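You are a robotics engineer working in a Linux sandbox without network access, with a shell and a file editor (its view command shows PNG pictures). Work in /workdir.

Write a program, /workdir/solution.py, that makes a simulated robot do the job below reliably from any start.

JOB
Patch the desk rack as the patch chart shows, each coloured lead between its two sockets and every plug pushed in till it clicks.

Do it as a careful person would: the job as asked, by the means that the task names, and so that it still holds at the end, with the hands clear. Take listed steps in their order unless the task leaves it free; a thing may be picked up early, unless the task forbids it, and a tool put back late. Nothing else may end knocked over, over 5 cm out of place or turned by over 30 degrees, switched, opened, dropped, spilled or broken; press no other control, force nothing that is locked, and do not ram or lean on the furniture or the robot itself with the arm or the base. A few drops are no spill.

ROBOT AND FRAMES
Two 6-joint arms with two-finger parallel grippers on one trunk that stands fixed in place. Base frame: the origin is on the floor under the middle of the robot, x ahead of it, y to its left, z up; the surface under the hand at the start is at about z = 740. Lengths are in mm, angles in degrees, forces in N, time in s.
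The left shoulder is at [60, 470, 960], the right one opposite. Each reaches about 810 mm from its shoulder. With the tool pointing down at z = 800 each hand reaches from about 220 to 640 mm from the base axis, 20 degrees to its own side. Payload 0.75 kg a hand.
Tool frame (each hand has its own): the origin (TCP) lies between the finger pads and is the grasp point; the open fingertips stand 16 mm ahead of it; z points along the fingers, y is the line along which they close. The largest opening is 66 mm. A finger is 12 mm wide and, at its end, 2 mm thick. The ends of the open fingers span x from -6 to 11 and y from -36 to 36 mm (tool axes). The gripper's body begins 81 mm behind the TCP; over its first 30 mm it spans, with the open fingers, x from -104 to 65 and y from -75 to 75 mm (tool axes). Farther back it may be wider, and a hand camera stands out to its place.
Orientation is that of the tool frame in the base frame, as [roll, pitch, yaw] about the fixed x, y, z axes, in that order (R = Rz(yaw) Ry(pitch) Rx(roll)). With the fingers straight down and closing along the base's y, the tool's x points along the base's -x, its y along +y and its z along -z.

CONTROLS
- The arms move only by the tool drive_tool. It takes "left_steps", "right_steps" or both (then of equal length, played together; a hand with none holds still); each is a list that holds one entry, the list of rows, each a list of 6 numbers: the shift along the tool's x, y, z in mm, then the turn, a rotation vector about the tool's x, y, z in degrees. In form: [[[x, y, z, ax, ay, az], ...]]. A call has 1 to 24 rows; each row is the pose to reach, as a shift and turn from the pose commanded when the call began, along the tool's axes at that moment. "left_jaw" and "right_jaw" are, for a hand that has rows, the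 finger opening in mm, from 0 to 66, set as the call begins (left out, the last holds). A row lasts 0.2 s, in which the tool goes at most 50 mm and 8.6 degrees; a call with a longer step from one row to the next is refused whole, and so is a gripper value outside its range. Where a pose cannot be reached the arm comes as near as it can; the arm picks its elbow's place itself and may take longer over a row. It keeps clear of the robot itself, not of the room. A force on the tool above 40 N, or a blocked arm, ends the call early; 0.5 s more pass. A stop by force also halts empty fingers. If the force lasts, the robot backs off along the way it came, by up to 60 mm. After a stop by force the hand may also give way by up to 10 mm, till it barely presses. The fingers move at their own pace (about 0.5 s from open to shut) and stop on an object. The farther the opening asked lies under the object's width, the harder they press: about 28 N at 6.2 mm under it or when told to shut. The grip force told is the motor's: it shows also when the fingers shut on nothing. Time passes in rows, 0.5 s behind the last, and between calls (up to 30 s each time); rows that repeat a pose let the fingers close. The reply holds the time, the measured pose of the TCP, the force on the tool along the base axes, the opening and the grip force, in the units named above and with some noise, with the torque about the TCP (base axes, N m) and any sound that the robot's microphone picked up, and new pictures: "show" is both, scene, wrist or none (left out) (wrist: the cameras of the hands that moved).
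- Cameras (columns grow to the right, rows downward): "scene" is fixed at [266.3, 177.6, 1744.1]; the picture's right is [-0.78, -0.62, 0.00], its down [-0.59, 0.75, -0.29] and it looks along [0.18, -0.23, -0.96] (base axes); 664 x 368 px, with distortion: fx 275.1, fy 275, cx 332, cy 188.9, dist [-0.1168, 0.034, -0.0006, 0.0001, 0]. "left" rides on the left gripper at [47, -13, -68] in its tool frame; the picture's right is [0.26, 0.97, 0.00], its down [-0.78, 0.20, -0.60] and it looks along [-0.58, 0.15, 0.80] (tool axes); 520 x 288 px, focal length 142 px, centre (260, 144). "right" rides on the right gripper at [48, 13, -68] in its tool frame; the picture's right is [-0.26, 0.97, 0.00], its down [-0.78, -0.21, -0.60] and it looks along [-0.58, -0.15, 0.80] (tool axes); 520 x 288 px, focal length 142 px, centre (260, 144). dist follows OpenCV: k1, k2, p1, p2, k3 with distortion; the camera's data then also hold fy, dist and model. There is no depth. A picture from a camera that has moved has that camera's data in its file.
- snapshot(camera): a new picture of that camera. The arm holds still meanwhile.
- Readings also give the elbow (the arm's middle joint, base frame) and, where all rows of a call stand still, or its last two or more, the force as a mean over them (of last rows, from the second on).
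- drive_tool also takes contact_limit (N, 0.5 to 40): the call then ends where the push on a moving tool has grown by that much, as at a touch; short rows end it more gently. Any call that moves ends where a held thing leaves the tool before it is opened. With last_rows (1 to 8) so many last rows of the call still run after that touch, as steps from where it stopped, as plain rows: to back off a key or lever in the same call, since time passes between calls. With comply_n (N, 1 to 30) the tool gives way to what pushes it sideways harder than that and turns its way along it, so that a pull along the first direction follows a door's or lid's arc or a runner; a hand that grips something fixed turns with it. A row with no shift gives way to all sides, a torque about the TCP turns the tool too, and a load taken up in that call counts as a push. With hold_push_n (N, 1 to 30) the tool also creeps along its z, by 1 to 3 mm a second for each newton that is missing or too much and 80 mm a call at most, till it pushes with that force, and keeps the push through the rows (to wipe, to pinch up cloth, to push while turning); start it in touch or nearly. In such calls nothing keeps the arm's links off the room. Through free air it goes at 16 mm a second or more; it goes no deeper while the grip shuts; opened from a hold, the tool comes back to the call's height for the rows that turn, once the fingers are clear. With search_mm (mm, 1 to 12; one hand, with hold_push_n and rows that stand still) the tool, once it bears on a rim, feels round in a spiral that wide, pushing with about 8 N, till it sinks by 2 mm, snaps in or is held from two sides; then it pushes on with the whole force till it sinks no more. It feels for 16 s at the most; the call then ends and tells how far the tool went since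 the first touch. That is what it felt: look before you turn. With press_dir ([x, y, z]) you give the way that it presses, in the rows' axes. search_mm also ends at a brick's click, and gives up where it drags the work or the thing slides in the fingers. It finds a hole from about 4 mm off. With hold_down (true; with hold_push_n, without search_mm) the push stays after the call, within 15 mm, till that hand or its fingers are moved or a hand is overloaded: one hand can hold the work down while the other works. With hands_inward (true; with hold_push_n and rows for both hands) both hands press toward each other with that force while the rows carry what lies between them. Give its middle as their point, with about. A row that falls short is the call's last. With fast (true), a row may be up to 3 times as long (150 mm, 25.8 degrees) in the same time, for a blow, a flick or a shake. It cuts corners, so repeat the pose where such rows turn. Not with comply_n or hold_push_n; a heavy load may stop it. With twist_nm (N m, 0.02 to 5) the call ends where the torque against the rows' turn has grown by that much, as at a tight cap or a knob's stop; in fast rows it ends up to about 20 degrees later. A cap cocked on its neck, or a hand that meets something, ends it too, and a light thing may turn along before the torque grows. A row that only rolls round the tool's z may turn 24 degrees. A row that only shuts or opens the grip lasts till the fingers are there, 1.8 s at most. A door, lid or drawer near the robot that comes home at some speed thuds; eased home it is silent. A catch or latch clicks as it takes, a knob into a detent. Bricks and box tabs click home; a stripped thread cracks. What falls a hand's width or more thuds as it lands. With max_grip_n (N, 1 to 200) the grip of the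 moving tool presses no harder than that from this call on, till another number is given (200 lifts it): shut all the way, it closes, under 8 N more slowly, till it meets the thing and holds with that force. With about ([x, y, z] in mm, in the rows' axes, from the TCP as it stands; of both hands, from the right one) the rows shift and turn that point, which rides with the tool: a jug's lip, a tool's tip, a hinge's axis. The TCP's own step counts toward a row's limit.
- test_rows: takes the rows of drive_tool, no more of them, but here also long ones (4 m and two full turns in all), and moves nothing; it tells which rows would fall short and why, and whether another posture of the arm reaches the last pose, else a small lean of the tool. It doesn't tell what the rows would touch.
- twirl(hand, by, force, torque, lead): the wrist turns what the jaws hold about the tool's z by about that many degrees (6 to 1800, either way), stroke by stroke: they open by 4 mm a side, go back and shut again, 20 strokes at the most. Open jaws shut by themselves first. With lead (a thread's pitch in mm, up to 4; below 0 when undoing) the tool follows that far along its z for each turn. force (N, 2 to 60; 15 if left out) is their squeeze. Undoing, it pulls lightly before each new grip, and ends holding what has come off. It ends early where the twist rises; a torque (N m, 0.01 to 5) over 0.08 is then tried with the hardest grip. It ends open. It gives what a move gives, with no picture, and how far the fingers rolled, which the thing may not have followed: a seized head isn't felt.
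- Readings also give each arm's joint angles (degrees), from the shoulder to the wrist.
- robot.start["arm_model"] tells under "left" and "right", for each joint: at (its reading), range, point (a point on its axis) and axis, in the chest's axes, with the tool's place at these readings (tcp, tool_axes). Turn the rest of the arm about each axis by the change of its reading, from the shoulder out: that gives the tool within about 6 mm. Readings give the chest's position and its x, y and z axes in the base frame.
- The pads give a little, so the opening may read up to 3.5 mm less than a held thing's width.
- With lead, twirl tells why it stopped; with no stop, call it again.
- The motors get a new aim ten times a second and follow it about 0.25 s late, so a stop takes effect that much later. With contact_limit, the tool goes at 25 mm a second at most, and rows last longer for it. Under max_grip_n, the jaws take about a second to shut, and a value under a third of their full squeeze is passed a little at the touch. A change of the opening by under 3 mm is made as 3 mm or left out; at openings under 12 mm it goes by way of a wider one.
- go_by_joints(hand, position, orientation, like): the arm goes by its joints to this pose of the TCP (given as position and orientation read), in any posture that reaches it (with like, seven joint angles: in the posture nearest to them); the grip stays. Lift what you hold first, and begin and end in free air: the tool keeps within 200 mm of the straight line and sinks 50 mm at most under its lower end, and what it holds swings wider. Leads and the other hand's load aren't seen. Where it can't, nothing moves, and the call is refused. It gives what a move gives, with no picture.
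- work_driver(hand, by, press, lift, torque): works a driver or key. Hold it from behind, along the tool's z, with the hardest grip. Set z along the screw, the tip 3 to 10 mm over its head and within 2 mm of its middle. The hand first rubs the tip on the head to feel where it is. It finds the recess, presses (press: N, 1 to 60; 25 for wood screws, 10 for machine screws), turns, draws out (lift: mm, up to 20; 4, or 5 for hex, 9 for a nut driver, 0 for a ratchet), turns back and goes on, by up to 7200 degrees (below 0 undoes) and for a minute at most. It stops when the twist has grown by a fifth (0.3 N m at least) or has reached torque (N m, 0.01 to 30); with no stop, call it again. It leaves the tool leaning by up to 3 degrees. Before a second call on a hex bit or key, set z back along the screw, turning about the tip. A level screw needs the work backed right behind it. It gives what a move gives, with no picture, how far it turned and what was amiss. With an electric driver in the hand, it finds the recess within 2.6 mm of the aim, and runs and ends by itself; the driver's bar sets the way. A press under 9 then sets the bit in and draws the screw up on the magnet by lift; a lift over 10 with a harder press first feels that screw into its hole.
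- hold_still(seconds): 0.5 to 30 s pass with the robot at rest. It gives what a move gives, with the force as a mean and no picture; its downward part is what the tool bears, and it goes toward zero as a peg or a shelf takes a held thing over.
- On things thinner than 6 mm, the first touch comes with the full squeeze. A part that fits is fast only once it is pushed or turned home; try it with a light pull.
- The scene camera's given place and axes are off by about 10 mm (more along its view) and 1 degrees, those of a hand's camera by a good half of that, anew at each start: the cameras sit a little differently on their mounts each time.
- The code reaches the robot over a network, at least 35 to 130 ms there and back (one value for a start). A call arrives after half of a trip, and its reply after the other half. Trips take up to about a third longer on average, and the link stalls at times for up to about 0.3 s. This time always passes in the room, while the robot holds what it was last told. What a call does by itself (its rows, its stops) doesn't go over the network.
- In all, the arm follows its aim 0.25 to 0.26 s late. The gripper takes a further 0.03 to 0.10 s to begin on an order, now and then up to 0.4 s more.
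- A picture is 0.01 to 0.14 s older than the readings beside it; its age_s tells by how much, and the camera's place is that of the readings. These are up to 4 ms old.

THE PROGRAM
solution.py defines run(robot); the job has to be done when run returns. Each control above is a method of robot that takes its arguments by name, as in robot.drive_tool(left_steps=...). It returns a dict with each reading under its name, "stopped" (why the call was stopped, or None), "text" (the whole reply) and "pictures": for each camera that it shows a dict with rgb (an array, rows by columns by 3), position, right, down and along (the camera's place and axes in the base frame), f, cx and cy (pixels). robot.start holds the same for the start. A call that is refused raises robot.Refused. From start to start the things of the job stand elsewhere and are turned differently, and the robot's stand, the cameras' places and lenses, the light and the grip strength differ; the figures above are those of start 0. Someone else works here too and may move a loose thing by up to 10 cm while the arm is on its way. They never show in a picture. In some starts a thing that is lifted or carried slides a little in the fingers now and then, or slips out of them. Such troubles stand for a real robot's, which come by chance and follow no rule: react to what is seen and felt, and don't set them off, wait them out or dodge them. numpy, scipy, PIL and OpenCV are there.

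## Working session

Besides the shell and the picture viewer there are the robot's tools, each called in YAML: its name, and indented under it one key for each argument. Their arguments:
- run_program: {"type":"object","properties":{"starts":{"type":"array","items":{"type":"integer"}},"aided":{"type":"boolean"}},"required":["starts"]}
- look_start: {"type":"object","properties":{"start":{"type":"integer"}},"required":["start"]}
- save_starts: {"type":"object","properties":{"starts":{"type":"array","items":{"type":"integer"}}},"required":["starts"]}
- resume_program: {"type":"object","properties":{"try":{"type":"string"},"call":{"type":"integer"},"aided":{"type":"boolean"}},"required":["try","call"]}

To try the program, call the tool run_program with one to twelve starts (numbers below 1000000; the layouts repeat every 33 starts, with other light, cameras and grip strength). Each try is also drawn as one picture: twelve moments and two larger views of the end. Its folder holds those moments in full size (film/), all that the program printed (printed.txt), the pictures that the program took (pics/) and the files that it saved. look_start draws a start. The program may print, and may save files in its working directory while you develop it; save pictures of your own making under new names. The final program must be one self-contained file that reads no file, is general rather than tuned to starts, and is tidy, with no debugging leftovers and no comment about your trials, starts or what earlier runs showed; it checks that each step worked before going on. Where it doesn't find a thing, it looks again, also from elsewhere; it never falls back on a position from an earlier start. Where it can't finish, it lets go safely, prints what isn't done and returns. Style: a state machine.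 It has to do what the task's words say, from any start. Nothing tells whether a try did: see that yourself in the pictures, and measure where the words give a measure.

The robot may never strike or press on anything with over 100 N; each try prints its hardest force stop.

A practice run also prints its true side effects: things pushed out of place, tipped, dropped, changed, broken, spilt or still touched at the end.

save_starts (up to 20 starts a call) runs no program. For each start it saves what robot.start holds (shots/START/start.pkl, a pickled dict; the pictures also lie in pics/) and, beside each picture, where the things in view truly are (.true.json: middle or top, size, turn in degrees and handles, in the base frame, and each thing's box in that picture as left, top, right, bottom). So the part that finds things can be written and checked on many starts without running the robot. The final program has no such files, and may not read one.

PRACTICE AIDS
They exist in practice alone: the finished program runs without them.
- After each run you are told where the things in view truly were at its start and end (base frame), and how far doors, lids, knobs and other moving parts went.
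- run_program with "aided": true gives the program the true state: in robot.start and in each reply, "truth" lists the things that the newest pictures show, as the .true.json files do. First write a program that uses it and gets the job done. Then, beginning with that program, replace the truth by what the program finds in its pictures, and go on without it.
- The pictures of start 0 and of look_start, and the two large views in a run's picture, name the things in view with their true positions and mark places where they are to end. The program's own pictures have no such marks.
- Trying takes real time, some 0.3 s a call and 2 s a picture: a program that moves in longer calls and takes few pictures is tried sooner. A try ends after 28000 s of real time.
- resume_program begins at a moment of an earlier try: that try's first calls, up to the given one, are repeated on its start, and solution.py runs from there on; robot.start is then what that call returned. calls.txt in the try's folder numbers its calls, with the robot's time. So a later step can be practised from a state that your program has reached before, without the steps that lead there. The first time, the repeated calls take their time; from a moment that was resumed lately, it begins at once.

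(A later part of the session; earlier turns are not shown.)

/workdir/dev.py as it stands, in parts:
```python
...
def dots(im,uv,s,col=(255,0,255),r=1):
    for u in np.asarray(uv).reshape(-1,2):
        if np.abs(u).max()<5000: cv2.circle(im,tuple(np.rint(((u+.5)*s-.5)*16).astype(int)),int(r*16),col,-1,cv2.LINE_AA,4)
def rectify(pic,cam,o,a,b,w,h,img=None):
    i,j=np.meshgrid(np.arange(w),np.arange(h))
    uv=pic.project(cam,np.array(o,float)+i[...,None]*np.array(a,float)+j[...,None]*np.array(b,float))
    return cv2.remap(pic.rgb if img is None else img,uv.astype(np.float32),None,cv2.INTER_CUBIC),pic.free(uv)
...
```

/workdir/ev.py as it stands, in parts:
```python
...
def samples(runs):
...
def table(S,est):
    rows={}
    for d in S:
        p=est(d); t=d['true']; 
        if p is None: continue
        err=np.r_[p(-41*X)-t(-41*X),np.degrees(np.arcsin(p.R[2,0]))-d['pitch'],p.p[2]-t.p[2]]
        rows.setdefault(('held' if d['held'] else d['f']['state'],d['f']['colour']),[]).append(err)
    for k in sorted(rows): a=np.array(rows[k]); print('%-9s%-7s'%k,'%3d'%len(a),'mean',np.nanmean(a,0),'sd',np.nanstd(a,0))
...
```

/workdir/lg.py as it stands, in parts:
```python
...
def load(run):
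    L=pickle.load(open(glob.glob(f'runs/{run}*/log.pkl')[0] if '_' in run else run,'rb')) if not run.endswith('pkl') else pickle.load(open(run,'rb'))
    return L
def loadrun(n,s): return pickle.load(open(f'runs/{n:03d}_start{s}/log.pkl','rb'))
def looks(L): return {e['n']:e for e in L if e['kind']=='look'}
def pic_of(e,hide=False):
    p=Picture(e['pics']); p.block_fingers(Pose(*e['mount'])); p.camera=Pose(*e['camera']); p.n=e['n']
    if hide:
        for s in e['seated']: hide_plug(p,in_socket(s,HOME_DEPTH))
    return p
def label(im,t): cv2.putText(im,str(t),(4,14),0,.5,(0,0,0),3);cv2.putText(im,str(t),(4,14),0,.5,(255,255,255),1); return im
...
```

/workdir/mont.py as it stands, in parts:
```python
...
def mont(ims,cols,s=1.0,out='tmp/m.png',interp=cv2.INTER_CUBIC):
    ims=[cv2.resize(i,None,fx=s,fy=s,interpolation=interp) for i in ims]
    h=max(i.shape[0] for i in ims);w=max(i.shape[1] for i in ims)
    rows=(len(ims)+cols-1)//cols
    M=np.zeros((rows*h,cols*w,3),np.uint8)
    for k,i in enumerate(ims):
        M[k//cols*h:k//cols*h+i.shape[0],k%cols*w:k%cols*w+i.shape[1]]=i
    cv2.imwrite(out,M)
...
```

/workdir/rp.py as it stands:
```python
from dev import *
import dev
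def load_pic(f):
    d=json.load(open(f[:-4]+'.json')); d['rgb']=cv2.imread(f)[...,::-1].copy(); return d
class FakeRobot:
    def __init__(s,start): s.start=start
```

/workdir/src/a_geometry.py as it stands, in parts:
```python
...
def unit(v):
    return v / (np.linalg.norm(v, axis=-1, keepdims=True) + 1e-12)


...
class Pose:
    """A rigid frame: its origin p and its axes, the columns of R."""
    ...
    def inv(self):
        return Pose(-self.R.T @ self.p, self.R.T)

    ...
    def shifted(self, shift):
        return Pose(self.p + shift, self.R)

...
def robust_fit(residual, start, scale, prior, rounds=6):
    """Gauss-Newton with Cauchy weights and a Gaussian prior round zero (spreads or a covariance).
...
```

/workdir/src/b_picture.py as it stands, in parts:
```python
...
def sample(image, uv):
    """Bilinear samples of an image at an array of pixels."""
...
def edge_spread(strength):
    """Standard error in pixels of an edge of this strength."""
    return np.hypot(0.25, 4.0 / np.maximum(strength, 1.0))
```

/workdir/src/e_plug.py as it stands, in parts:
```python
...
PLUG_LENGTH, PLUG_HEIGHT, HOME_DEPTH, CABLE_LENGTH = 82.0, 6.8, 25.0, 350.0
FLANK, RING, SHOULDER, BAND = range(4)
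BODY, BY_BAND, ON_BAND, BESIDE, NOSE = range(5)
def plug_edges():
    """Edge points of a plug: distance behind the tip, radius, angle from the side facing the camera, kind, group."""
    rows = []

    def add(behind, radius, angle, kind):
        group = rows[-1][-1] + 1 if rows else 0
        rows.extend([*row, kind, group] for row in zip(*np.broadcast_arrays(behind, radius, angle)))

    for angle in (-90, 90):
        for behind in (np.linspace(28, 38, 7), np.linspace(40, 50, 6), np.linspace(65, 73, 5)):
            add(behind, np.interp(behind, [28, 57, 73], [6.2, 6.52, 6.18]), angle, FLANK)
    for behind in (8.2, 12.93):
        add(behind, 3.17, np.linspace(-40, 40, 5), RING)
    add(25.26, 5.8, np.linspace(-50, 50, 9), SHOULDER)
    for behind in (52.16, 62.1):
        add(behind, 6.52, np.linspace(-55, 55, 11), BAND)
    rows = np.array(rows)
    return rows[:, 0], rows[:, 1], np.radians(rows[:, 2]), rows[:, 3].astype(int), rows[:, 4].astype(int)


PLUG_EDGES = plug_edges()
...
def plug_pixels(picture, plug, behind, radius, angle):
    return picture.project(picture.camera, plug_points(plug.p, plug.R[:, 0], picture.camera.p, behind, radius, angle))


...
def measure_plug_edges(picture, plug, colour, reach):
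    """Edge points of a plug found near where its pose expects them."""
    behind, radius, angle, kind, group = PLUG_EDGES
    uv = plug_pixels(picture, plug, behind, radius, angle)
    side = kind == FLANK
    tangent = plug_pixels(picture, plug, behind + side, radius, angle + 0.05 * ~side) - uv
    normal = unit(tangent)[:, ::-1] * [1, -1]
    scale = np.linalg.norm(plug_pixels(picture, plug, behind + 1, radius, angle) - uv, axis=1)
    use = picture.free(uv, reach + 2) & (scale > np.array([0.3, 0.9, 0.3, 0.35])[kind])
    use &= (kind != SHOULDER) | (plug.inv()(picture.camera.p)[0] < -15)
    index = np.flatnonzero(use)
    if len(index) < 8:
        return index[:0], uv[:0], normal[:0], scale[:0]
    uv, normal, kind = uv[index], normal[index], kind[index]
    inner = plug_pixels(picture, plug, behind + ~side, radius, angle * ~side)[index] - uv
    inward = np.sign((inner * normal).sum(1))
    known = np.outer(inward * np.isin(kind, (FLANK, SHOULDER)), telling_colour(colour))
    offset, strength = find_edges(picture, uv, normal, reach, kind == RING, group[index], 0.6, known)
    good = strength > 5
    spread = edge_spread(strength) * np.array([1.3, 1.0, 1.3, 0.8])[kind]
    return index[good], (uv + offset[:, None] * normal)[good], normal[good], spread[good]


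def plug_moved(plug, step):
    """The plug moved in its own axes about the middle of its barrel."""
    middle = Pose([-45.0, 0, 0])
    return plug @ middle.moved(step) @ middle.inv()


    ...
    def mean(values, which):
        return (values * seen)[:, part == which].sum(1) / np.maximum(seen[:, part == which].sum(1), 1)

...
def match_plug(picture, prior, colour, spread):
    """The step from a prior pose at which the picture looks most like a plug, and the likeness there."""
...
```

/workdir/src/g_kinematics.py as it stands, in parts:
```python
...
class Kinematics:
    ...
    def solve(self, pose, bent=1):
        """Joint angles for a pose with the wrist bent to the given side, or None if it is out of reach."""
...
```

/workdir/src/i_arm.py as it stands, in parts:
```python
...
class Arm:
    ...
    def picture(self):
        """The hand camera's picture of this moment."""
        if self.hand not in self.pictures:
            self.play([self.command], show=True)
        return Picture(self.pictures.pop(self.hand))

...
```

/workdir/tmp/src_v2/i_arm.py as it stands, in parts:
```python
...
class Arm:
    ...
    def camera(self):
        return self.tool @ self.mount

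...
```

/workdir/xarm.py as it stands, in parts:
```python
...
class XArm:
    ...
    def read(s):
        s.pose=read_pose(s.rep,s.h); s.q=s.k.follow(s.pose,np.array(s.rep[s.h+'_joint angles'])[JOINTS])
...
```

View /workdir/tmp/m.png

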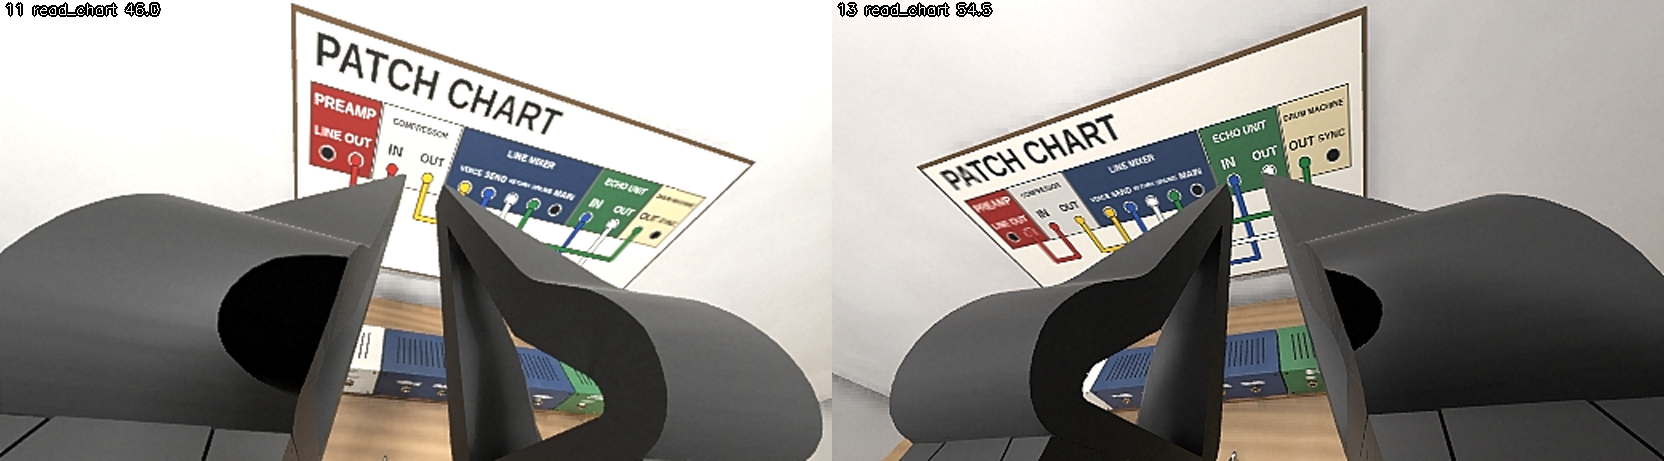

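```bash
cd /workdir && python - <<'E'
from lg import *
ims=[]
for s in (0,7,19,32):
    ims.append(cv2.imread(glob.glob(f'shots/{s}/pics/*scene.png')[0]))
mont(ims,2,1.2)
print(json.load(open(glob.glob(f'shots/0/pics/*scene*.true.json')[0])).keys())
for t in json.load(open(glob.glob(f'shots/0/pics/*scene*.true.json')[0]))['things']:
    if 'plug' not in t['name']: print({k:v for k,v in t.items() if k!='box'})
E
```

```text
dict_keys(['time_s', 'things'])
{'name': 'red patch lead', 'centre': [356.0, 104.0, 744.0], 'corners': [[314.0, 154.0, 743.0], [296.0, 80.0, 743.0], [430.0, 59.0, 747.0], [442.0, 110.0, 747.0]], 'top_z': 747.0}
{'name': 'yellow patch lead', 'centre': [345.0, 232.0, 744.0], 'corners': [[312.0, 287.0, 743.0], [282.0, 217.0, 743.0], [411.0, 176.0, 747.0], [431.0, 224.0, 747.0]], 'top_z': 747.0}
{'name': 'blue patch lead', 'centre': [362.0, -219.0, 744.0], 'corners': [[313.0, -177.0, 743.0], [308.0, -252.0, 743.0], [443.0, -251.0, 747.0], [447.0, -199.0, 747.0]], 'top_z': 747.0}
{'name': 'white patch lead', 'centre': [343.0, -17.0, 744.0], 'corners': [[317.0, 42.0, 743.0], [279.0, -23.0, 743.0], [401.0, -81.0, 747.0], [428.0, -36.0, 747.0]], 'top_z': 747.0}
{'name': 'green patch lead', 'centre': [356.0, -354.0, 744.0], 'corners': [[440.0, -330.0, 747.0], [305.0, -315.0, 743.0], [303.0, -391.0, 743.0], [438.0, -382.0, 747.0]], 'top_z': 747.0}
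```

View /workdir/tmp/m.png

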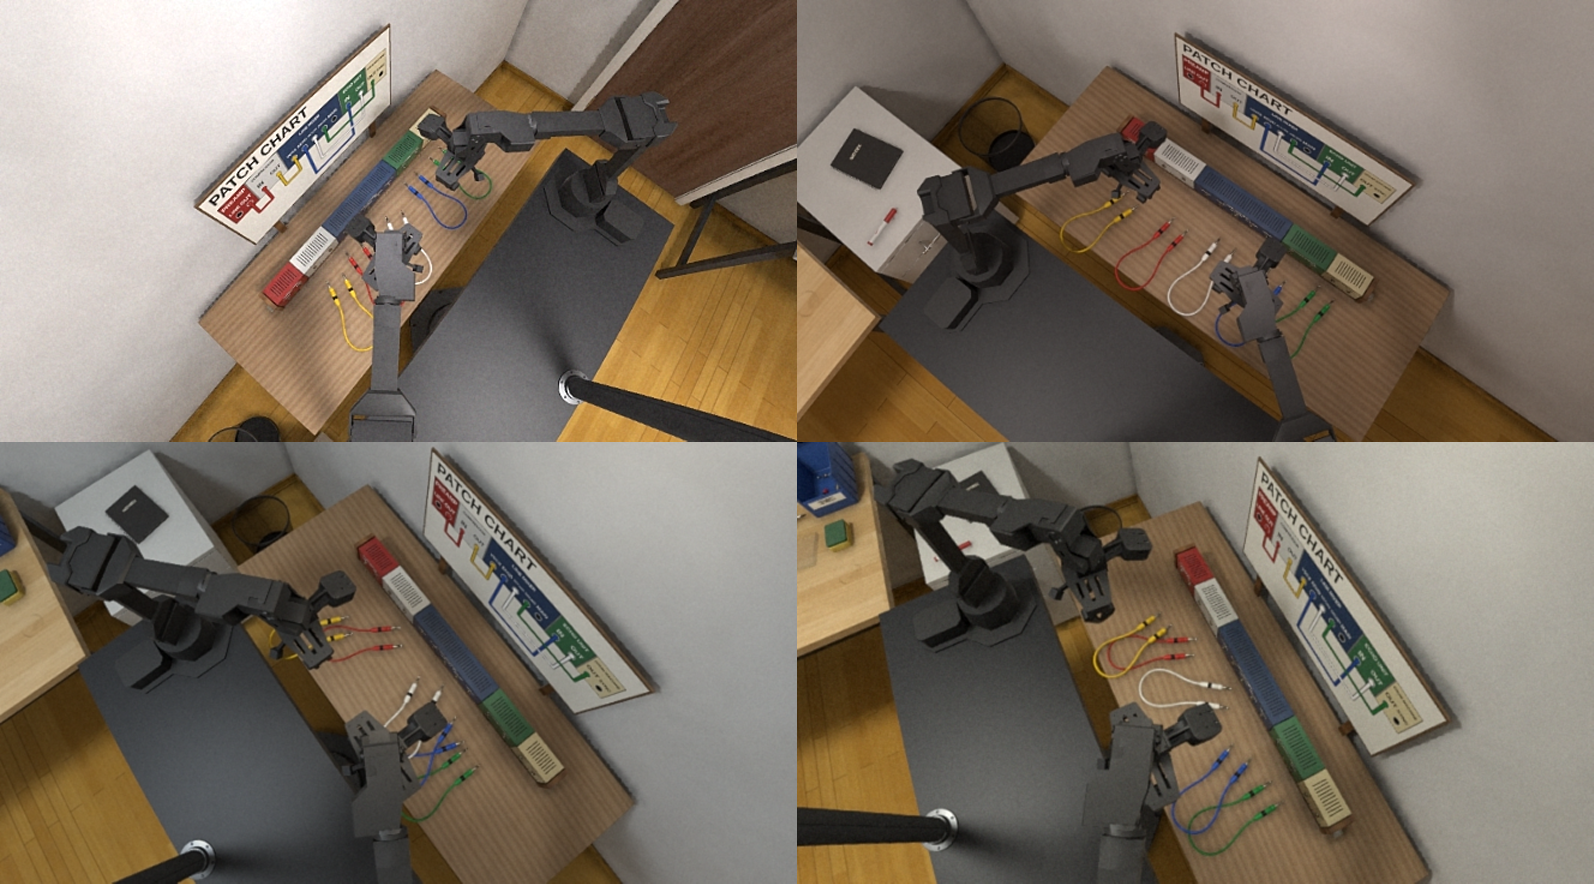

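```bash
cd /workdir && cat > ch0.py <<'E'
from lg import *
L=loadrun(10,10); K=looks(L)
a,b=pic_of(K[11]),pic_of(K[13])
print(a.camera.p,b.camera.p,K[11]['sees'],K[13]['sees'])
def ray(p,uv):
    d=np.r_[(np.array(uv)-p.centre)/p.focal,1]; return p.camera.p,unit(p.camera.R@d)
def tri(u1,u2):
    A=np.zeros((3,3));B=np.zeros(3)
    for p,u in((a,u1),(b,u2)):
        o,d=ray(p,u); M=np.eye(3)-np.outer(d,d); A+=M;B+=M@o
    return np.linalg.solve(A,B)
f=lambda u,v:((u+.5)/1.6-.5,(v+.5)/1.6-.5)
for n,u1,u2 in(('TL',(292,3),(917-832,167)),('TR',(756,162),(1367-832,6)),('s0',(327.5,153),(1013-832,237)),('s8',(554,210),(1197-832,190))):
    print(n,tri(f(*u1),f(*u2)))
ims=[]
for s in (10,0):
  K=looks(loadrun(10,s))
  for n in(11,13):
    p=pic_of(K[n]); im,fr=rectify(p,p.camera,(170,400,440),(0,-.9,0),(0,0,-.9),890,330)
    ims.append(np.clip(im[...,::-1],0,255).astype(np.uint8))
mont(ims,2)
E
python ch0.py
```

```text
[-145.59  177.69  366.96] [-146.71 -187.    368.33] False True
TL [156.53 302.47 404.1 ]
TR [ 156.87 -305.29  403.77]
s0 [156.13 262.18 270.38]
s8 [156.88 -73.18 269.44]
```

View /workdir/tmp/m.png

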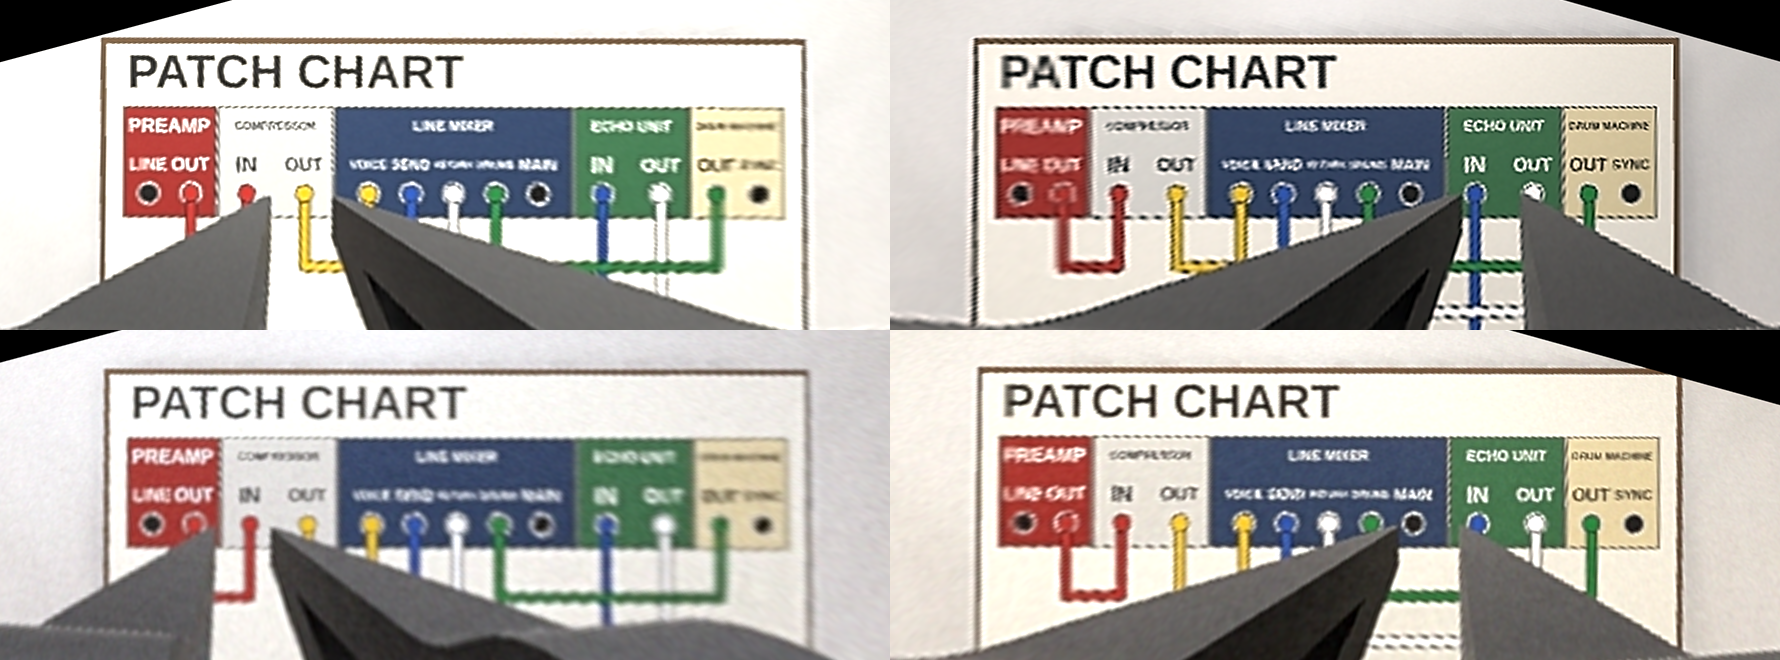

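```bash
cd /workdir && grep -n "white" runs/010_start10/dev.txt | grep see | cut -c1-170 | head -40; python - <<'E'
from ev import *
S=samples([(10,0),(10,10)])
H=[d for d in S if d['held'] and d['f']['colour']=='white']
print([(d['run'][1],d['f']['n']) for d in H])
ims=[]
sel=[H[k] for k in (1,3,9,14,22,30)]+[d for d in S if d['held'] and d['f']['colour'] in('yellow','blue')][2:20:8]
for d in sel:
    p=pic_of(d['e']); s=3.2; im=bgr(p,s)
    dots(im,plug_pixels(p,Pose(*d['f']['plug']),*PLUG_EDGES[:3]),s,r=1)
    c=plug_pixels(p,Pose(*d['f']['plug']),np.array([40.]),np.array([0.]),np.array([0.]))[0]
    x0,y0=int(c[0]-80),max(int(c[1]-55),0)
    ims.append(label(im[int(y0*s):int((y0+140)*s),int(x0*s):int((x0+160)*s)].copy(),f"{d['run']} {d['f']['n']}"))
mont(ims,3)
E
```

```text
16:  see 17 (44, np.float64(0.63)) white like 0.88 76 tip [-37.45 -19.68   6.68] ax [-23.52  -0.2 ] inhand [19.59 -1.58 80.62] [ 0.04 29.86] w 65.9
18:  see 18 (0, 0.0) white like 0.86 76 tip [-37.57 -19.55   6.65] ax [-23.8   -0.92] inhand [36.31  1.67 47.55] [ 0.47 30.99] w 24.1
19:  see 19 (0, 0.0) white like 0.67 49 tip [-38.32 -18.94   7.91] ax [-23.83  -2.15] inhand [44.84 -0.6  34.82] [-0.08 32.04] w 24.1
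20:  see 20 (25, np.float64(0.65)) white like 0.67 39 tip [-40.55 -15.43  48.14] ax [-24.12  -3.56] inhand [44.73 -0.2  34.71] [ 0.33 32.39] w 12.6
21:  see 20 (25, np.float64(0.65)) white like 0.67 40 tip [-40.62 -15.35  48.28] ax [-24.09  -3.76] inhand [44.71 -0.24 34.54] [ 0.31 32.59] w 12.6
24:  see 21 (49, np.float64(0.37)) white like 0.60 35 tip [-24.18  -0.43  37.19] ax [ 0.14 -1.51] inhand [44.53 -0.68 34.01] [-0.29 33.65] w 12.6
25:  see 21 (49, np.float64(0.37)) white like 0.60 40 tip [-24.26  -0.34  37.17] ax [ 0.09 -1.95] inhand [44.46 -0.78 33.96] [-0.38 34.08] w 12.6
26:  see 22 (46, np.float64(0.34)) white like 0.58 40 tip [-13.55   0.21  35.82] ax [ 0.02 -0.58] inhand [44.45 -0.78 34.09] [-0.45 34.06] w 12.6
27:  see 22 (46, np.float64(0.34)) white like 0.62 39 tip [-13.91   0.42  36.29] ax [-0.23 -0.94] inhand [44.43 -0.83 33.46] [-0.33 34.47] w 12.6
28:  see 23 (43, np.float64(0.34)) white like 0.57 38 tip [-6.29  0.84 33.8 ] ax [-0.06 -0.  ] inhand [44.39 -0.76 34.05] [-0.35 34.31] w 12.6
29:  see 23 (43, np.float64(0.34)) white like 0.61 29 tip [-9.1   7.93 50.4 ] ax [11.12 24.11] inhand [52.18 -2.4  17.61] [-2.52  7.25] w 12.6
33:  see 24 (46, np.float64(0.38)) white like 0.63 35 tip [-21.9   -2.89  22.1 ] ax [-0.44  0.38] inhand [45.02 -0.39 32.45] [ 0.58 32.99] w 12.6
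34:  see 24 (46, np.float64(0.38)) white like 0.65 34 tip [-22.19  -2.76  22.42] ax [-0.74 -0.09] inhand [44.96 -0.41 32.01] [ 0.72 33.53] w 12.6
35:  see 25 (48, np.float64(0.36)) white like 0.59 34 tip [-15.84  -0.5   27.07] ax [-0.64 -0.51] inhand [44.97 -0.17 32.32] [ 1.   33.21] w 12.6
36:  see 25 (48, np.float64(0.36)) white like 0.61 35 tip [-16.1    0.    27.21] ax [-0.22 -1.31] inhand [44.9  -0.61 31.95] [ 0.35 33.84] w 12.6
37:  see 26 (45, np.float64(0.33)) white like 0.58 34 tip [-8.79  1.42 30.21] ax [ 0.09 -0.79] inhand [44.94 -0.37 32.18] [ 0.67 33.44] w 12.6
38:  see 26 (45, np.float64(0.33)) white like 0.61 34 tip [-8.78  1.01 30.32] ax [-0.6  -0.51] inhand [44.93  0.04 32.19] [ 1.42 33.39] w 12.6
48:  see 27 (50, np.float64(0.36)) white like 0.59 36 tip [-21.1    0.43  34.08] ax [1.25 3.24] inhand [46.12 -0.09 28.7 ] [ 0.77 29.79] w 12.2
49:  see 27 (50, np.float64(0.36)) white like 0.65 37 tip [-21.15   0.49  34.2 ] ax [1.31 3.33] inhand [46.15 -0.11 28.56] [ 0.75 29.68] w 12.2
50:  see 28 (45, np.float64(0.35)) white like 0.59 34 tip [-15.19  -0.28  31.38] ax [-0.19  0.31] inhand [46.2   0.06 28.54] [ 1.06 29.51] w 12.2
51:  see 28 (45, np.float64(0.35)) white like 0.64 27 tip [-15.33   2.23  37.77] ax [ 3.89 10.7 ] inhand [49.48 -0.37 22.53] [ 0.42 18.32] w 12.2
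52:  see 29 (42, np.float64(0.34)) white like 0.58 36 tip [-7.07 -0.16 32.99] ax [ 0.03 -0.06] inhand [46.17  0.06 28.55] [ 1.05 29.61] w 12.2
53:  see 29 (42, np.float64(0.34)) white like 0.64 23 tip [-8.36  5.73 46.56] ax [ 9.94 21.17] inhand [52.33 -1.38 15.12] [-1.19  5.92] w 12.2
57:  see 30 (42, np.float64(0.36)) white like 0.62 34 tip [-19.55  -1.61  23.86] ax [ 0.34 -0.54] inhand [46.25  0.03 28.43] [ 1.01 29.35] w 12.2
58:  see 30 (42, np.float64(0.36)) white like 0.65 36 tip [-19.54  -1.53  23.81] ax [ 0.52 -0.59] inhand [46.25 -0.06 28.46] [ 0.83 29.34] w 12.2
59:  see 31 (46, np.float64(0.35)) white like 0.59 35 tip [-14.75   0.54  32.17] ax [ 0.07 -0.33] inhand [46.23 -0.04 28.41] [ 0.9  29.47] w 12.2
60:  see 31 (46, np.float64(0.35)) white like 0.63 29 tip [-14.77   2.39  36.36] ax [2.88 6.17] inhand [48.44 -0.52 24.43] [ 0.21 22.41] w 12.2
61:  see 32 (41, np.float64(0.33)) white like 0.57 35 tip [-8.41  0.09 34.18] ax [-0.22 -0.26] inhand [46.24  0.07 28.38] [ 1.07 29.4 ] w 12.2
62:  see 32 (41, np.float64(0.33)) white like 0.62 24 tip [-8.82  4.17 43.55] ax [ 6.51 14.85] inhand [50.84 -0.91 19.29] [-0.46 12.81] w 12.2
72:  see 33 (46, np.float64(0.34)) white like 0.59 34 tip [-19.91   0.95  33.09] ax [ 0.63 -0.65] inhand [45.99 -0.08 28.47] [ 0.94 29.68] w 12.2
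73:  see 33 (46, np.float64(0.34)) white like 0.62 24 tip [-20.37   5.59  43.41] ax [ 8.56 16.28] inhand [51.12 -1.3  18.45] [-1.06 10.92] w 12.2
74:  see 34 (44, np.float64(0.34)) white like 0.58 36 tip [-14.14   0.65  28.29] ax [ 0.04 -0.21] inhand [45.96 -0.19 28.46] [ 0.79 29.84] w 12.2
75:  see 34 (44, np.float64(0.34)) white like 0.63 30 tip [-14.18   2.25  33.08] ax [2.41 7.2 ] inhand [48.42 -0.23 24.06] [ 0.84 22.05] w 12.2
76:  see 35 (43, np.float64(0.33)) white like 0.58 35 tip [-7.39 -0.36 30.95] ax [-0.51  0.18] inhand [45.99  0.09 28.43] [ 1.29 29.67] w 12.2
77:  see 35 (43, np.float64(0.33)) white like 0.64 21 tip [-5.39  1.02 35.3 ] ax [1.99 7.65] inhand [49.99  0.13 25.46] [ 1.2  21.78] w 12.2
81:  see 36 (40, np.float64(0.35)) white like 0.59 33 tip [-20.79  -1.97  25.58] ax [-0.44 -0.89] inhand [45.97 -0.05 28.42] [ 1.06 29.82] w 12.2
82:  see 36 (40, np.float64(0.35)) white like 0.64 28 tip [-20.76  -0.29  30.32] ax [2.07 6.47] inhand [48.42 -0.22 24.04] [ 0.9  22.03] w 12.2
83:  see 37 (42, np.float64(0.34)) white like 0.59 34 tip [-12.65   1.08  39.86] ax [0.38 0.02] inhand [45.95 -0.14 28.46] [ 0.85 29.86] w 12.2
84:  see 37 (42, np.float64(0.34)) white like 0.61 19 tip [-11.06   1.51  41.48] ax [1.43 3.45] inhand [48.16 -0.02 27.81] [ 0.91 26.27] w 12.2
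85:  see 38 (38, np.float64(0.32)) white like 0.58 36 tip [-7.55  0.39 39.47] ax [-0.16  0.13] inhand [45.96 -0.12 28.46] [ 0.86 29.75] w 12.2
[(0, 20), (0, 21), (0, 22), (0, 23), (0, 24), (0, 25), (0, 26), (0, 93), (0, 99), (0, 100), (0, 101), (0, 102), (10, 20), (10, 21), (10, 22), (10, 23), (10, 24), (10, 25), (10, 26), (10, 27), (10, 28), (10, 29), (10, 30), (10, 31), (10, 32), (10, 33), (10, 34), (10, 35), (10, 36), (10, 37), (10, 38), (10, 150), (10, 151), (10, 152), (10, 153), (10, 154), (10, 155), (10, 156)]
```

View /workdir/tmp/m.png

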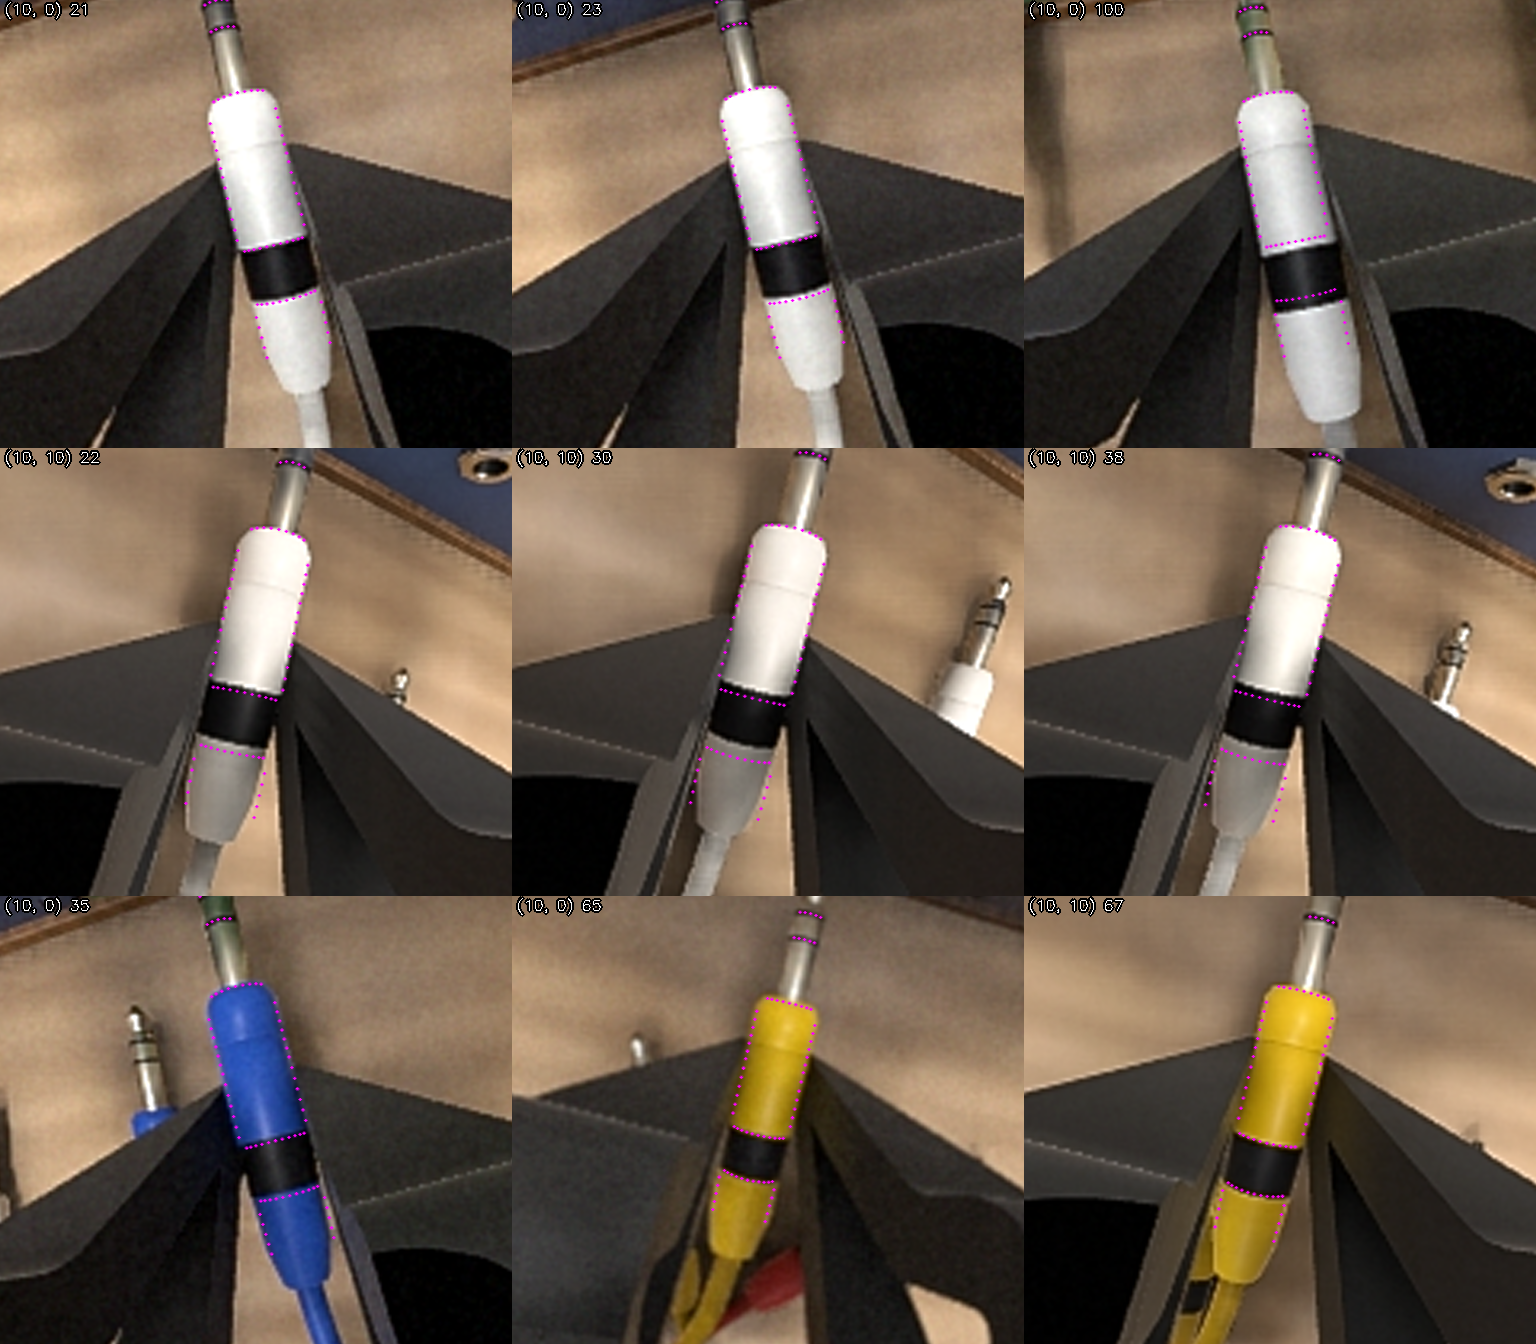

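```bash
cd /workdir && cp -r src tmp/src_v3 && python - <<'E'
import re
s=open('src/e_plug.py').read()
s=s.replace('''FLANK, RING, SHOULDER, BAND = range(4)''','''FLANK, RING, SHOULDER, BAND, HEEL = range(5)''')
s=s.replace('''        add(behind, 6.52, np.linspace(-55, 55, 11), BAND)
''','''        add(behind, 6.52, np.linspace(-55, 55, 11), BAND)
    for side in (-1, 1):
        add(81.5, 4.2, side * np.linspace(42, 58, 3), HEEL)
''')
s=s.replace('''np.array([0.3, 0.9, 0.3, 0.35])[kind])''','''np.array([0.3, 0.9, 0.3, 0.35, 0.9])[kind])''')
s=s.replace('''    use &= (kind != SHOULDER) | (plug.inv()(picture.camera.p)[0] < -15)
''','''    eye = -plug.inv()(picture.camera.p)[0]
    use &= ((kind != SHOULDER) | (eye > 15)) & ((kind != HEEL) | (eye < 90))
''')
s=s.replace('''        return index[:0], uv[:0], normal[:0], scale[:0]
''','''        return index[:0], uv[:0], normal[:0], scale[:0], scale[:0]
''')
s=s.replace('''behind + ~side, radius, angle * ~side)[index] - uv''','''behind + np.where(PLUG_EDGES[3] == HEEL, -1, ~side), radius, angle * ~side)[index] - uv''')
s=s.replace('''np.isin(kind, (FLANK, SHOULDER))''','''np.isin(kind, (FLANK, SHOULDER, HEEL))''')
s=s.replace('''    spread = edge_spread(strength) * np.array([1.3, 1.0, 1.3, 0.8])[kind]
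    return index[good], (uv + offset[:, None] * normal)[good], normal[good], spread[good]
''','''    spread = edge_spread(strength) * np.array([1.3, 1.0, 1.3, 0.8, 1.3])[kind]
    found = uv + offset[:, None] * normal
    before, after = (sample(picture.rgb, found + k * normal).mean(1) + 10 for k in (-2.5, 2.5))
    contrast = (before - after) / (before + after) * (kind != RING)
    return index[good], found[good], normal[good], spread[good], contrast[good]
''')
open('src/e_plug.py','w').write(s)
E
cat > ih.py <<'E'
from ev import *
def reveal(p,plug,r=5.6):
    behind, angle = np.array(list(product((0, 45, 95), np.radians([-90, 90])))).T
    outline = plug_pixels(p, plug, behind, np.full(6, r), angle)
    cv2.fillConvexPoly(p.blocked, cv2.convexHull(np.rint(outline).astype(np.int32)), 0)
S=[d for d in samples([(10,0),(10,10)]) if d['held']]
for d in S:
    d['pic']=pic_of(d['e']); reveal(d['pic'],Pose(*d['f']['prior'])); d['true']=d['true'].shifted(-1.3*X)
def fit(d,bl=(0,0.5),spread=np.array([4,.4,2.5,.1,6,.7]),heel=True,flank=1.0):
    pic=d['pic']; prior=Pose(*d['f']['prior']); c=d['f']['colour']
    if 'step' not in d: d['step'],d['like']=match_plug(pic,prior,c,spread)
    step=np.r_[d['step'],0]
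    for reach in (4,3,2,1.5):
        index,found,normal,error,con=measure_plug_edges(pic,plug_moved(prior,step[:6]),c,reach)
        kind=PLUG_EDGES[3][index]; error=error*np.where(kind==HEEL,1 if heel else 1e3,1)*np.where(kind==FLANK,flank,1)
        parts=[p[index] for p in PLUG_EDGES[:3]]
        step,cov,res=robust_fit(lambda s:(((plug_pixels(pic,plug_moved(prior,s[:6]),*parts)-found)*normal).sum(1)+(bl[0]+s[6])*con)/error,step,1.5,np.r_[spread,bl[1]])
    d.update(fit=plug_moved(prior,step[:6]),b=bl[0]+step[6],index=index,found=found,normal=normal,con=con,res=res*error,cov=cov,error=error)
    return d['fit']
if __name__=='__main__':
  for kw in(dict(bl=(0,.001),heel=False),dict(heel=False),dict(heel=False,flank=3),dict()):
    print(kw); table(S,lambda d:fit(d,**kw))
    for c in COLS: print(c,'b',np.round([np.mean([d['b'] for d in S if d['f']['colour']==c]),np.std([d['b'] for d in S if d['f']['colour']==c])],2),'like %.2f'%np.mean([d['like'] for d in S if d['f']['colour']==c]),end='; ')
    print()
E
python ih.py
```

```text
{'bl': (0, 0.001), 'heel': False}
held     blue     16 mean [-0.15  0.07  0.15 -0.04  0.12] sd [0.34 0.47 0.37 0.38 0.5 ]
held     green    16 mean [-0.24  0.76  0.32  0.21  0.47] sd [0.51 1.36 0.55 0.51 0.45]
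held     red      12 mean [-0.02  0.45  0.02  0.75  0.36] sd [0.29 0.35 0.35 0.95 0.49]
held     white    38 mean [0.09 0.35 0.27 0.13 0.36] sd [0.37 0.77 0.53 1.77 1.61]
held     yellow   12 mean [-0.03  0.16 -0.3   1.29  0.63] sd [0.3  0.33 0.41 0.89 0.61]
yellow b [-0.  0.] like 0.97; red b [0. 0.] like 0.97; white b [0. 0.] like 0.83; blue b [-0.  0.] like 0.97; green b [0. 0.] like 0.96; 
{'heel': False}
held     blue     16 mean [-0.15  0.08  0.12  0.04  0.15] sd [0.34 0.5  0.4  0.52 0.52]
held     green    16 mean [-0.24  0.76  0.32  0.16  0.44] sd [0.51 1.36 0.55 0.51 0.47]
held     red      12 mean [-0.02  0.46  0.16  0.21  0.22] sd [0.29 0.33 0.29 0.4  0.35]
held     white    38 mean [ 0.05  0.4   0.58 -0.49  0.22] sd [0.38 0.76 0.44 2.46 1.95]
held     yellow   12 mean [-0.04  0.15 -0.36  1.43  0.67] sd [0.29 0.33 0.44 0.52 0.39]
yellow b [-0.05  0.17] like 0.97; red b [0.13 0.19] like 0.97; white b [0.26 0.17] like 0.83; blue b [-0.02  0.12] like 0.97; green b [0.01 0.1 ] like 0.96; 
{'heel': False, 'flank': 3}
held     blue     16 mean [-0.14  0.07 -0.02  0.24  0.15] sd [0.34 0.47 0.4  0.54 0.5 ]
held     green    16 mean [-0.24  0.74  0.31  0.23  0.47] sd [0.51 1.38 0.55 0.51 0.47]
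held     red      12 mean [-0.02  0.48  0.28 -0.17  0.12] sd [0.29 0.31 0.28 0.31 0.33]
held     white    38 mean [ 0.07  0.34  0.37 -0.22  0.21] sd [0.36 0.77 0.42 2.38 1.88]
held     yellow   12 mean [-0.02  0.17 -0.2   0.84  0.4 ] sd [0.29 0.33 0.42 0.49 0.38]
yellow b [0.06 0.17] like 0.97; red b [0.2  0.22] like 0.97; white b [0.17 0.18] like 0.83; blue b [-0.1  0.1] like 0.97; green b [-0.04  0.06] like 0.96; 
{}
held     blue     16 mean [-0.14  0.2  -0.05  0.43  0.26] sd [0.35 0.57 0.4  0.55 0.53]
held     green    16 mean [-0.27  0.78  0.08  1.17  0.91] sd [0.52 1.37 0.58 0.47 0.51]
held     red      12 mean [-0.01  0.42 -0.22  1.18  0.56] sd [0.29 0.32 0.29 0.24 0.33]
held     white    38 mean [0.09 0.38 0.27 0.04 0.3 ] sd [0.35 0.78 0.6  1.49 1.46]
held     yellow   12 mean [-0.05  0.12 -0.5   2.05  0.96] sd [0.29 0.34 0.46 0.53 0.4 ]
yellow b [-0.13  0.2 ] like 0.97; red b [-0.07  0.24] like 0.97; white b [0.18 0.08] like 0.83; blue b [-0.09  0.14] like 0.97; green b [-0.17  0.09] like 0.96; 
```

```bash
cd /workdir && cat > ih2.py <<'E'
from ih import *
for d in S: fit(d,heel=False,flank=2)
for d in S:
    if d['f']['colour']=='white':
        p=d['fit'];t=d['true'];h=Pose(*d['f']['tool']).inv()@p
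        print(d['run'][1],d['f']['n'],np.r_[p(-41*X)-t(-41*X),np.degrees(np.arcsin(p.R[2,0])),d['pitch']],'b %.2f like %.2f'%(d['b'],d['like']),(np.abs(d['res'])<.7).sum(),h.p,'%.1f'%np.degrees(np.arctan2(h.R[2,0],h.R[0,0])))
G=PLUG_EDGES[4]
for g in np.unique(G):
    k=np.flatnonzero(G==g)[0]
    print(g,PLUG_EDGES[0][k],PLUG_EDGES[3][k],*['%s %5.2f(%.2f,%d)'%(c[0],np.median(r),np.std(r),len(r)) for c in COLS for r in [np.concatenate([d['res'][G[d['index']]==g] for d in S if d['f']['colour']==c])] if len(r)])
E
python ih2.py
```

```text
0 20 [-0.12  0.19  0.37 -1.68  0.  ] b 0.26 like 0.91 58 [38.85 -0.06 33.15] 31.5
0 21 [-0.44 -0.28  0.6   0.5   2.  ] b 0.28 like 0.92 55 [38.91 -0.01 33.17] 31.4
0 22 [-0.29  0.31  0.45  0.86  2.  ] b 0.30 like 0.90 55 [38.87 -0.04 33.22] 31.5
0 23 [-0.22  0.49  0.59  1.28  3.  ] b 0.31 like 0.90 57 [38.87 -0.04 33.23] 31.6
0 24 [ 0.28 -0.63  0.63  2.61  4.  ] b 0.29 like 0.92 58 [39.49  0.18 31.78] 29.5
0 25 [0.27 0.2  0.42 1.49 3.  ] b 0.29 like 0.92 56 [39.52  0.15 31.76] 29.5
0 26 [ 0.43 -0.33  0.13  1.53  3.  ] b 0.29 like 0.90 56 [39.51  0.15 31.78] 29.5
0 93 [-0.31  1.02  0.09 15.4  19.  ] b 0.58 like 0.80 53 [41.24 -0.37 27.61] 14.8
0 99 [  0.84   0.91  -0.06 -10.74 -10.  ] b 0.10 like 0.75 48 [33.36 -0.17 32.57] 40.9
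0 100 [-0.28 -0.54 -0.09 -2.87 -3.  ] b 0.21 like 0.92 61 [33.65  0.11 32.31] 40.6
0 101 [ 0.37 -0.63  0.18  0.56  1.  ] b 0.21 like 0.95 50 [33.59  0.12 32.35] 40.9
0 102 [ 0.03 -0.4  -0.23  0.95  2.  ] b 0.22 like 0.94 50 [33.56  0.2  32.39] 41.0
10 20 [-0.08  0.78  0.58 -2.19 -1.  ] b 0.21 like 0.88 65 [44.83 -0.18 36.05] 31.0
10 21 [-0.54  0.09  0.13  0.94  2.  ] b 0.25 like 0.81 58 [44.77 -0.08 36.11] 31.2
10 22 [0.16 0.71 0.05 1.99 3.  ] b 0.26 like 0.81 60 [44.71 -0.17 36.2 ] 31.4
10 23 [0.52 0.3  0.48 2.71 4.  ] b 0.28 like 0.79 58 [44.67 -0.16 36.24] 31.5
10 24 [ 0.14  0.42 -0.04  3.19  4.  ] b 0.26 like 0.82 57 [45.32 -0.24 35.03] 29.8
10 25 [ 0.24 -0.05  0.35  2.46  3.  ] b 0.30 like 0.78 57 [45.29  0.07 35.05] 29.9
10 26 [0.41 0.33 0.36 2.63 4.  ] b 0.27 like 0.79 58 [45.29  0.13 35.04] 29.8
10 27 [0.23 0.43 0.4  7.45 9.  ] b 0.29 like 0.81 62 [46.61  0.39 30.91] 25.3
10 28 [-0.02  0.98  1.22 10.17  6.  ] b -0.13 like 0.80 54 [48.8   0.01 26.28] 18.8
10 29 [ 0.12  0.97  1.09 10.19  5.  ] b -0.13 like 0.78 50 [48.89  0.12 26.05] 18.6
10 30 [ 0.35 -0.01 -0.17  3.42  5.  ] b 0.30 like 0.79 57 [46.69  0.51 30.73] 25.1
10 31 [ 0.19  0.33 -0.08  3.66  5.  ] b 0.31 like 0.75 59 [46.66  0.46 30.79] 25.2
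10 32 [-0.23  0.37  0.45 10.45  5.  ] b -0.16 like 0.77 52 [49.06  0.36 25.59] 18.0
10 33 [0.05 0.35 0.07 3.37 5.  ] b 0.29 like 0.78 58 [46.42  0.47 30.85] 25.4
10 34 [ 0.09  0.77  0.48 10.4   5.  ] b -0.21 like 0.79 52 [48.79  0.14 25.85] 18.6
10 35 [ 0.6  -0.24  0.34  4.03  6.  ] b 0.30 like 0.73 58 [46.41  0.4  30.86] 25.4
10 36 [0.38 0.42 1.1  9.36 5.  ] b -0.19 like 0.79 52 [48.67 -0.01 26.09] 18.8
10 37 [0.4  0.59 0.24 4.24 6.  ] b 0.28 like 0.73 63 [46.41  0.41 30.86] 25.4
10 38 [0.46 0.33 0.82 4.23 6.  ] b 0.26 like 0.78 57 [46.41  0.37 30.87] 25.4
10 150 [-1.1   4.14  1.67  8.92 10.  ] b 0.14 like 0.85 67 [61.23 -1.14 36.15] 20.5
10 151 [-0.36  0.88 -0.07  2.2   3.  ] b 0.20 like 0.86 60 [61.76  0.17 34.97] 19.4
10 152 [0.12 0.25 1.03 0.98 2.  ] b 0.20 like 0.86 58 [61.76  0.28 34.96] 19.4
10 153 [-0.18 -0.32  0.52  3.    4.  ] b 0.22 like 0.86 64 [61.75  0.24 34.99] 19.5
10 154 [ 0.31  0.25  0.63 12.05  7.  ] b -0.27 like 0.85 62 [63.57  0.43 27.58] 10.5
10 155 [0.02 0.07 0.16 3.44 5.  ] b 0.25 like 0.86 68 [61.88 -0.64 32.93] 17.8
10 156 [-0.36  0.16  0.84  2.23  4.  ] b 0.23 like 0.87 67 [61.9  -0.81 32.83] 17.5
0 28.0 0 y -0.35(0.29,79) r -0.02(0.18,77) w  0.48(0.18,233) b  0.48(0.25,112) g  0.06(0.30,86)
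1 40.0 0 y  0.14(0.41,66) r  0.17(0.33,42) w  0.31(0.32,62) b  0.65(0.34,41)
2 65.0 0 y -0.36(0.18,58) r -0.14(0.15,60) w  0.13(0.26,83) b -0.45(0.34,73) g -0.21(0.28,80)
3 28.0 0 y  0.08(0.24,84) r -0.10(0.37,84) w -0.49(0.24,231) b -0.05(0.47,112) g  0.25(0.36,63)
4 40.0 0 y  0.09(0.29,71) r  0.34(0.38,24) w -0.51(0.35,138) b -0.09(0.53,32) g  1.12(0.08,3)
5 65.0 0 y  0.36(0.19,60) r  0.08(0.12,60) w  0.69(0.61,84) b  0.63(0.41,34) g  0.42(0.37,46)
6 8.2 1 y  0.01(0.07,60) r -0.01(0.08,60) w -0.05(0.15,187) b -0.04(0.12,80) g -0.04(0.10,80)
7 12.93 1 y -0.02(0.09,60) r -0.00(0.09,60) w  0.04(0.24,175) b  0.01(0.13,80) g  0.01(0.07,80)
8 25.26 2 y -0.01(0.34,108) r -0.02(0.13,108) w  0.08(0.21,336) b  0.09(0.39,141) g  0.02(0.33,144)
9 52.16 3 y  0.03(0.11,132) r  0.03(0.10,131) w -0.02(0.12,413) b -0.02(0.09,173) g -0.01(0.10,172)
10 62.1 3 y -0.02(0.11,132) r -0.01(0.10,129) w -0.00(0.11,412) b  0.01(0.10,171) g  0.02(0.09,169)
11 81.5 4 y -0.83(0.48,35) r -0.79(0.23,35) w -1.03(1.00,58) b -0.03(0.59,47) g -0.77(0.22,48)
12 81.5 4 y -0.71(0.39,36) r -0.96(0.22,35) w -0.99(0.63,58) b -0.28(0.53,26) g -0.53(0.24,48)
```

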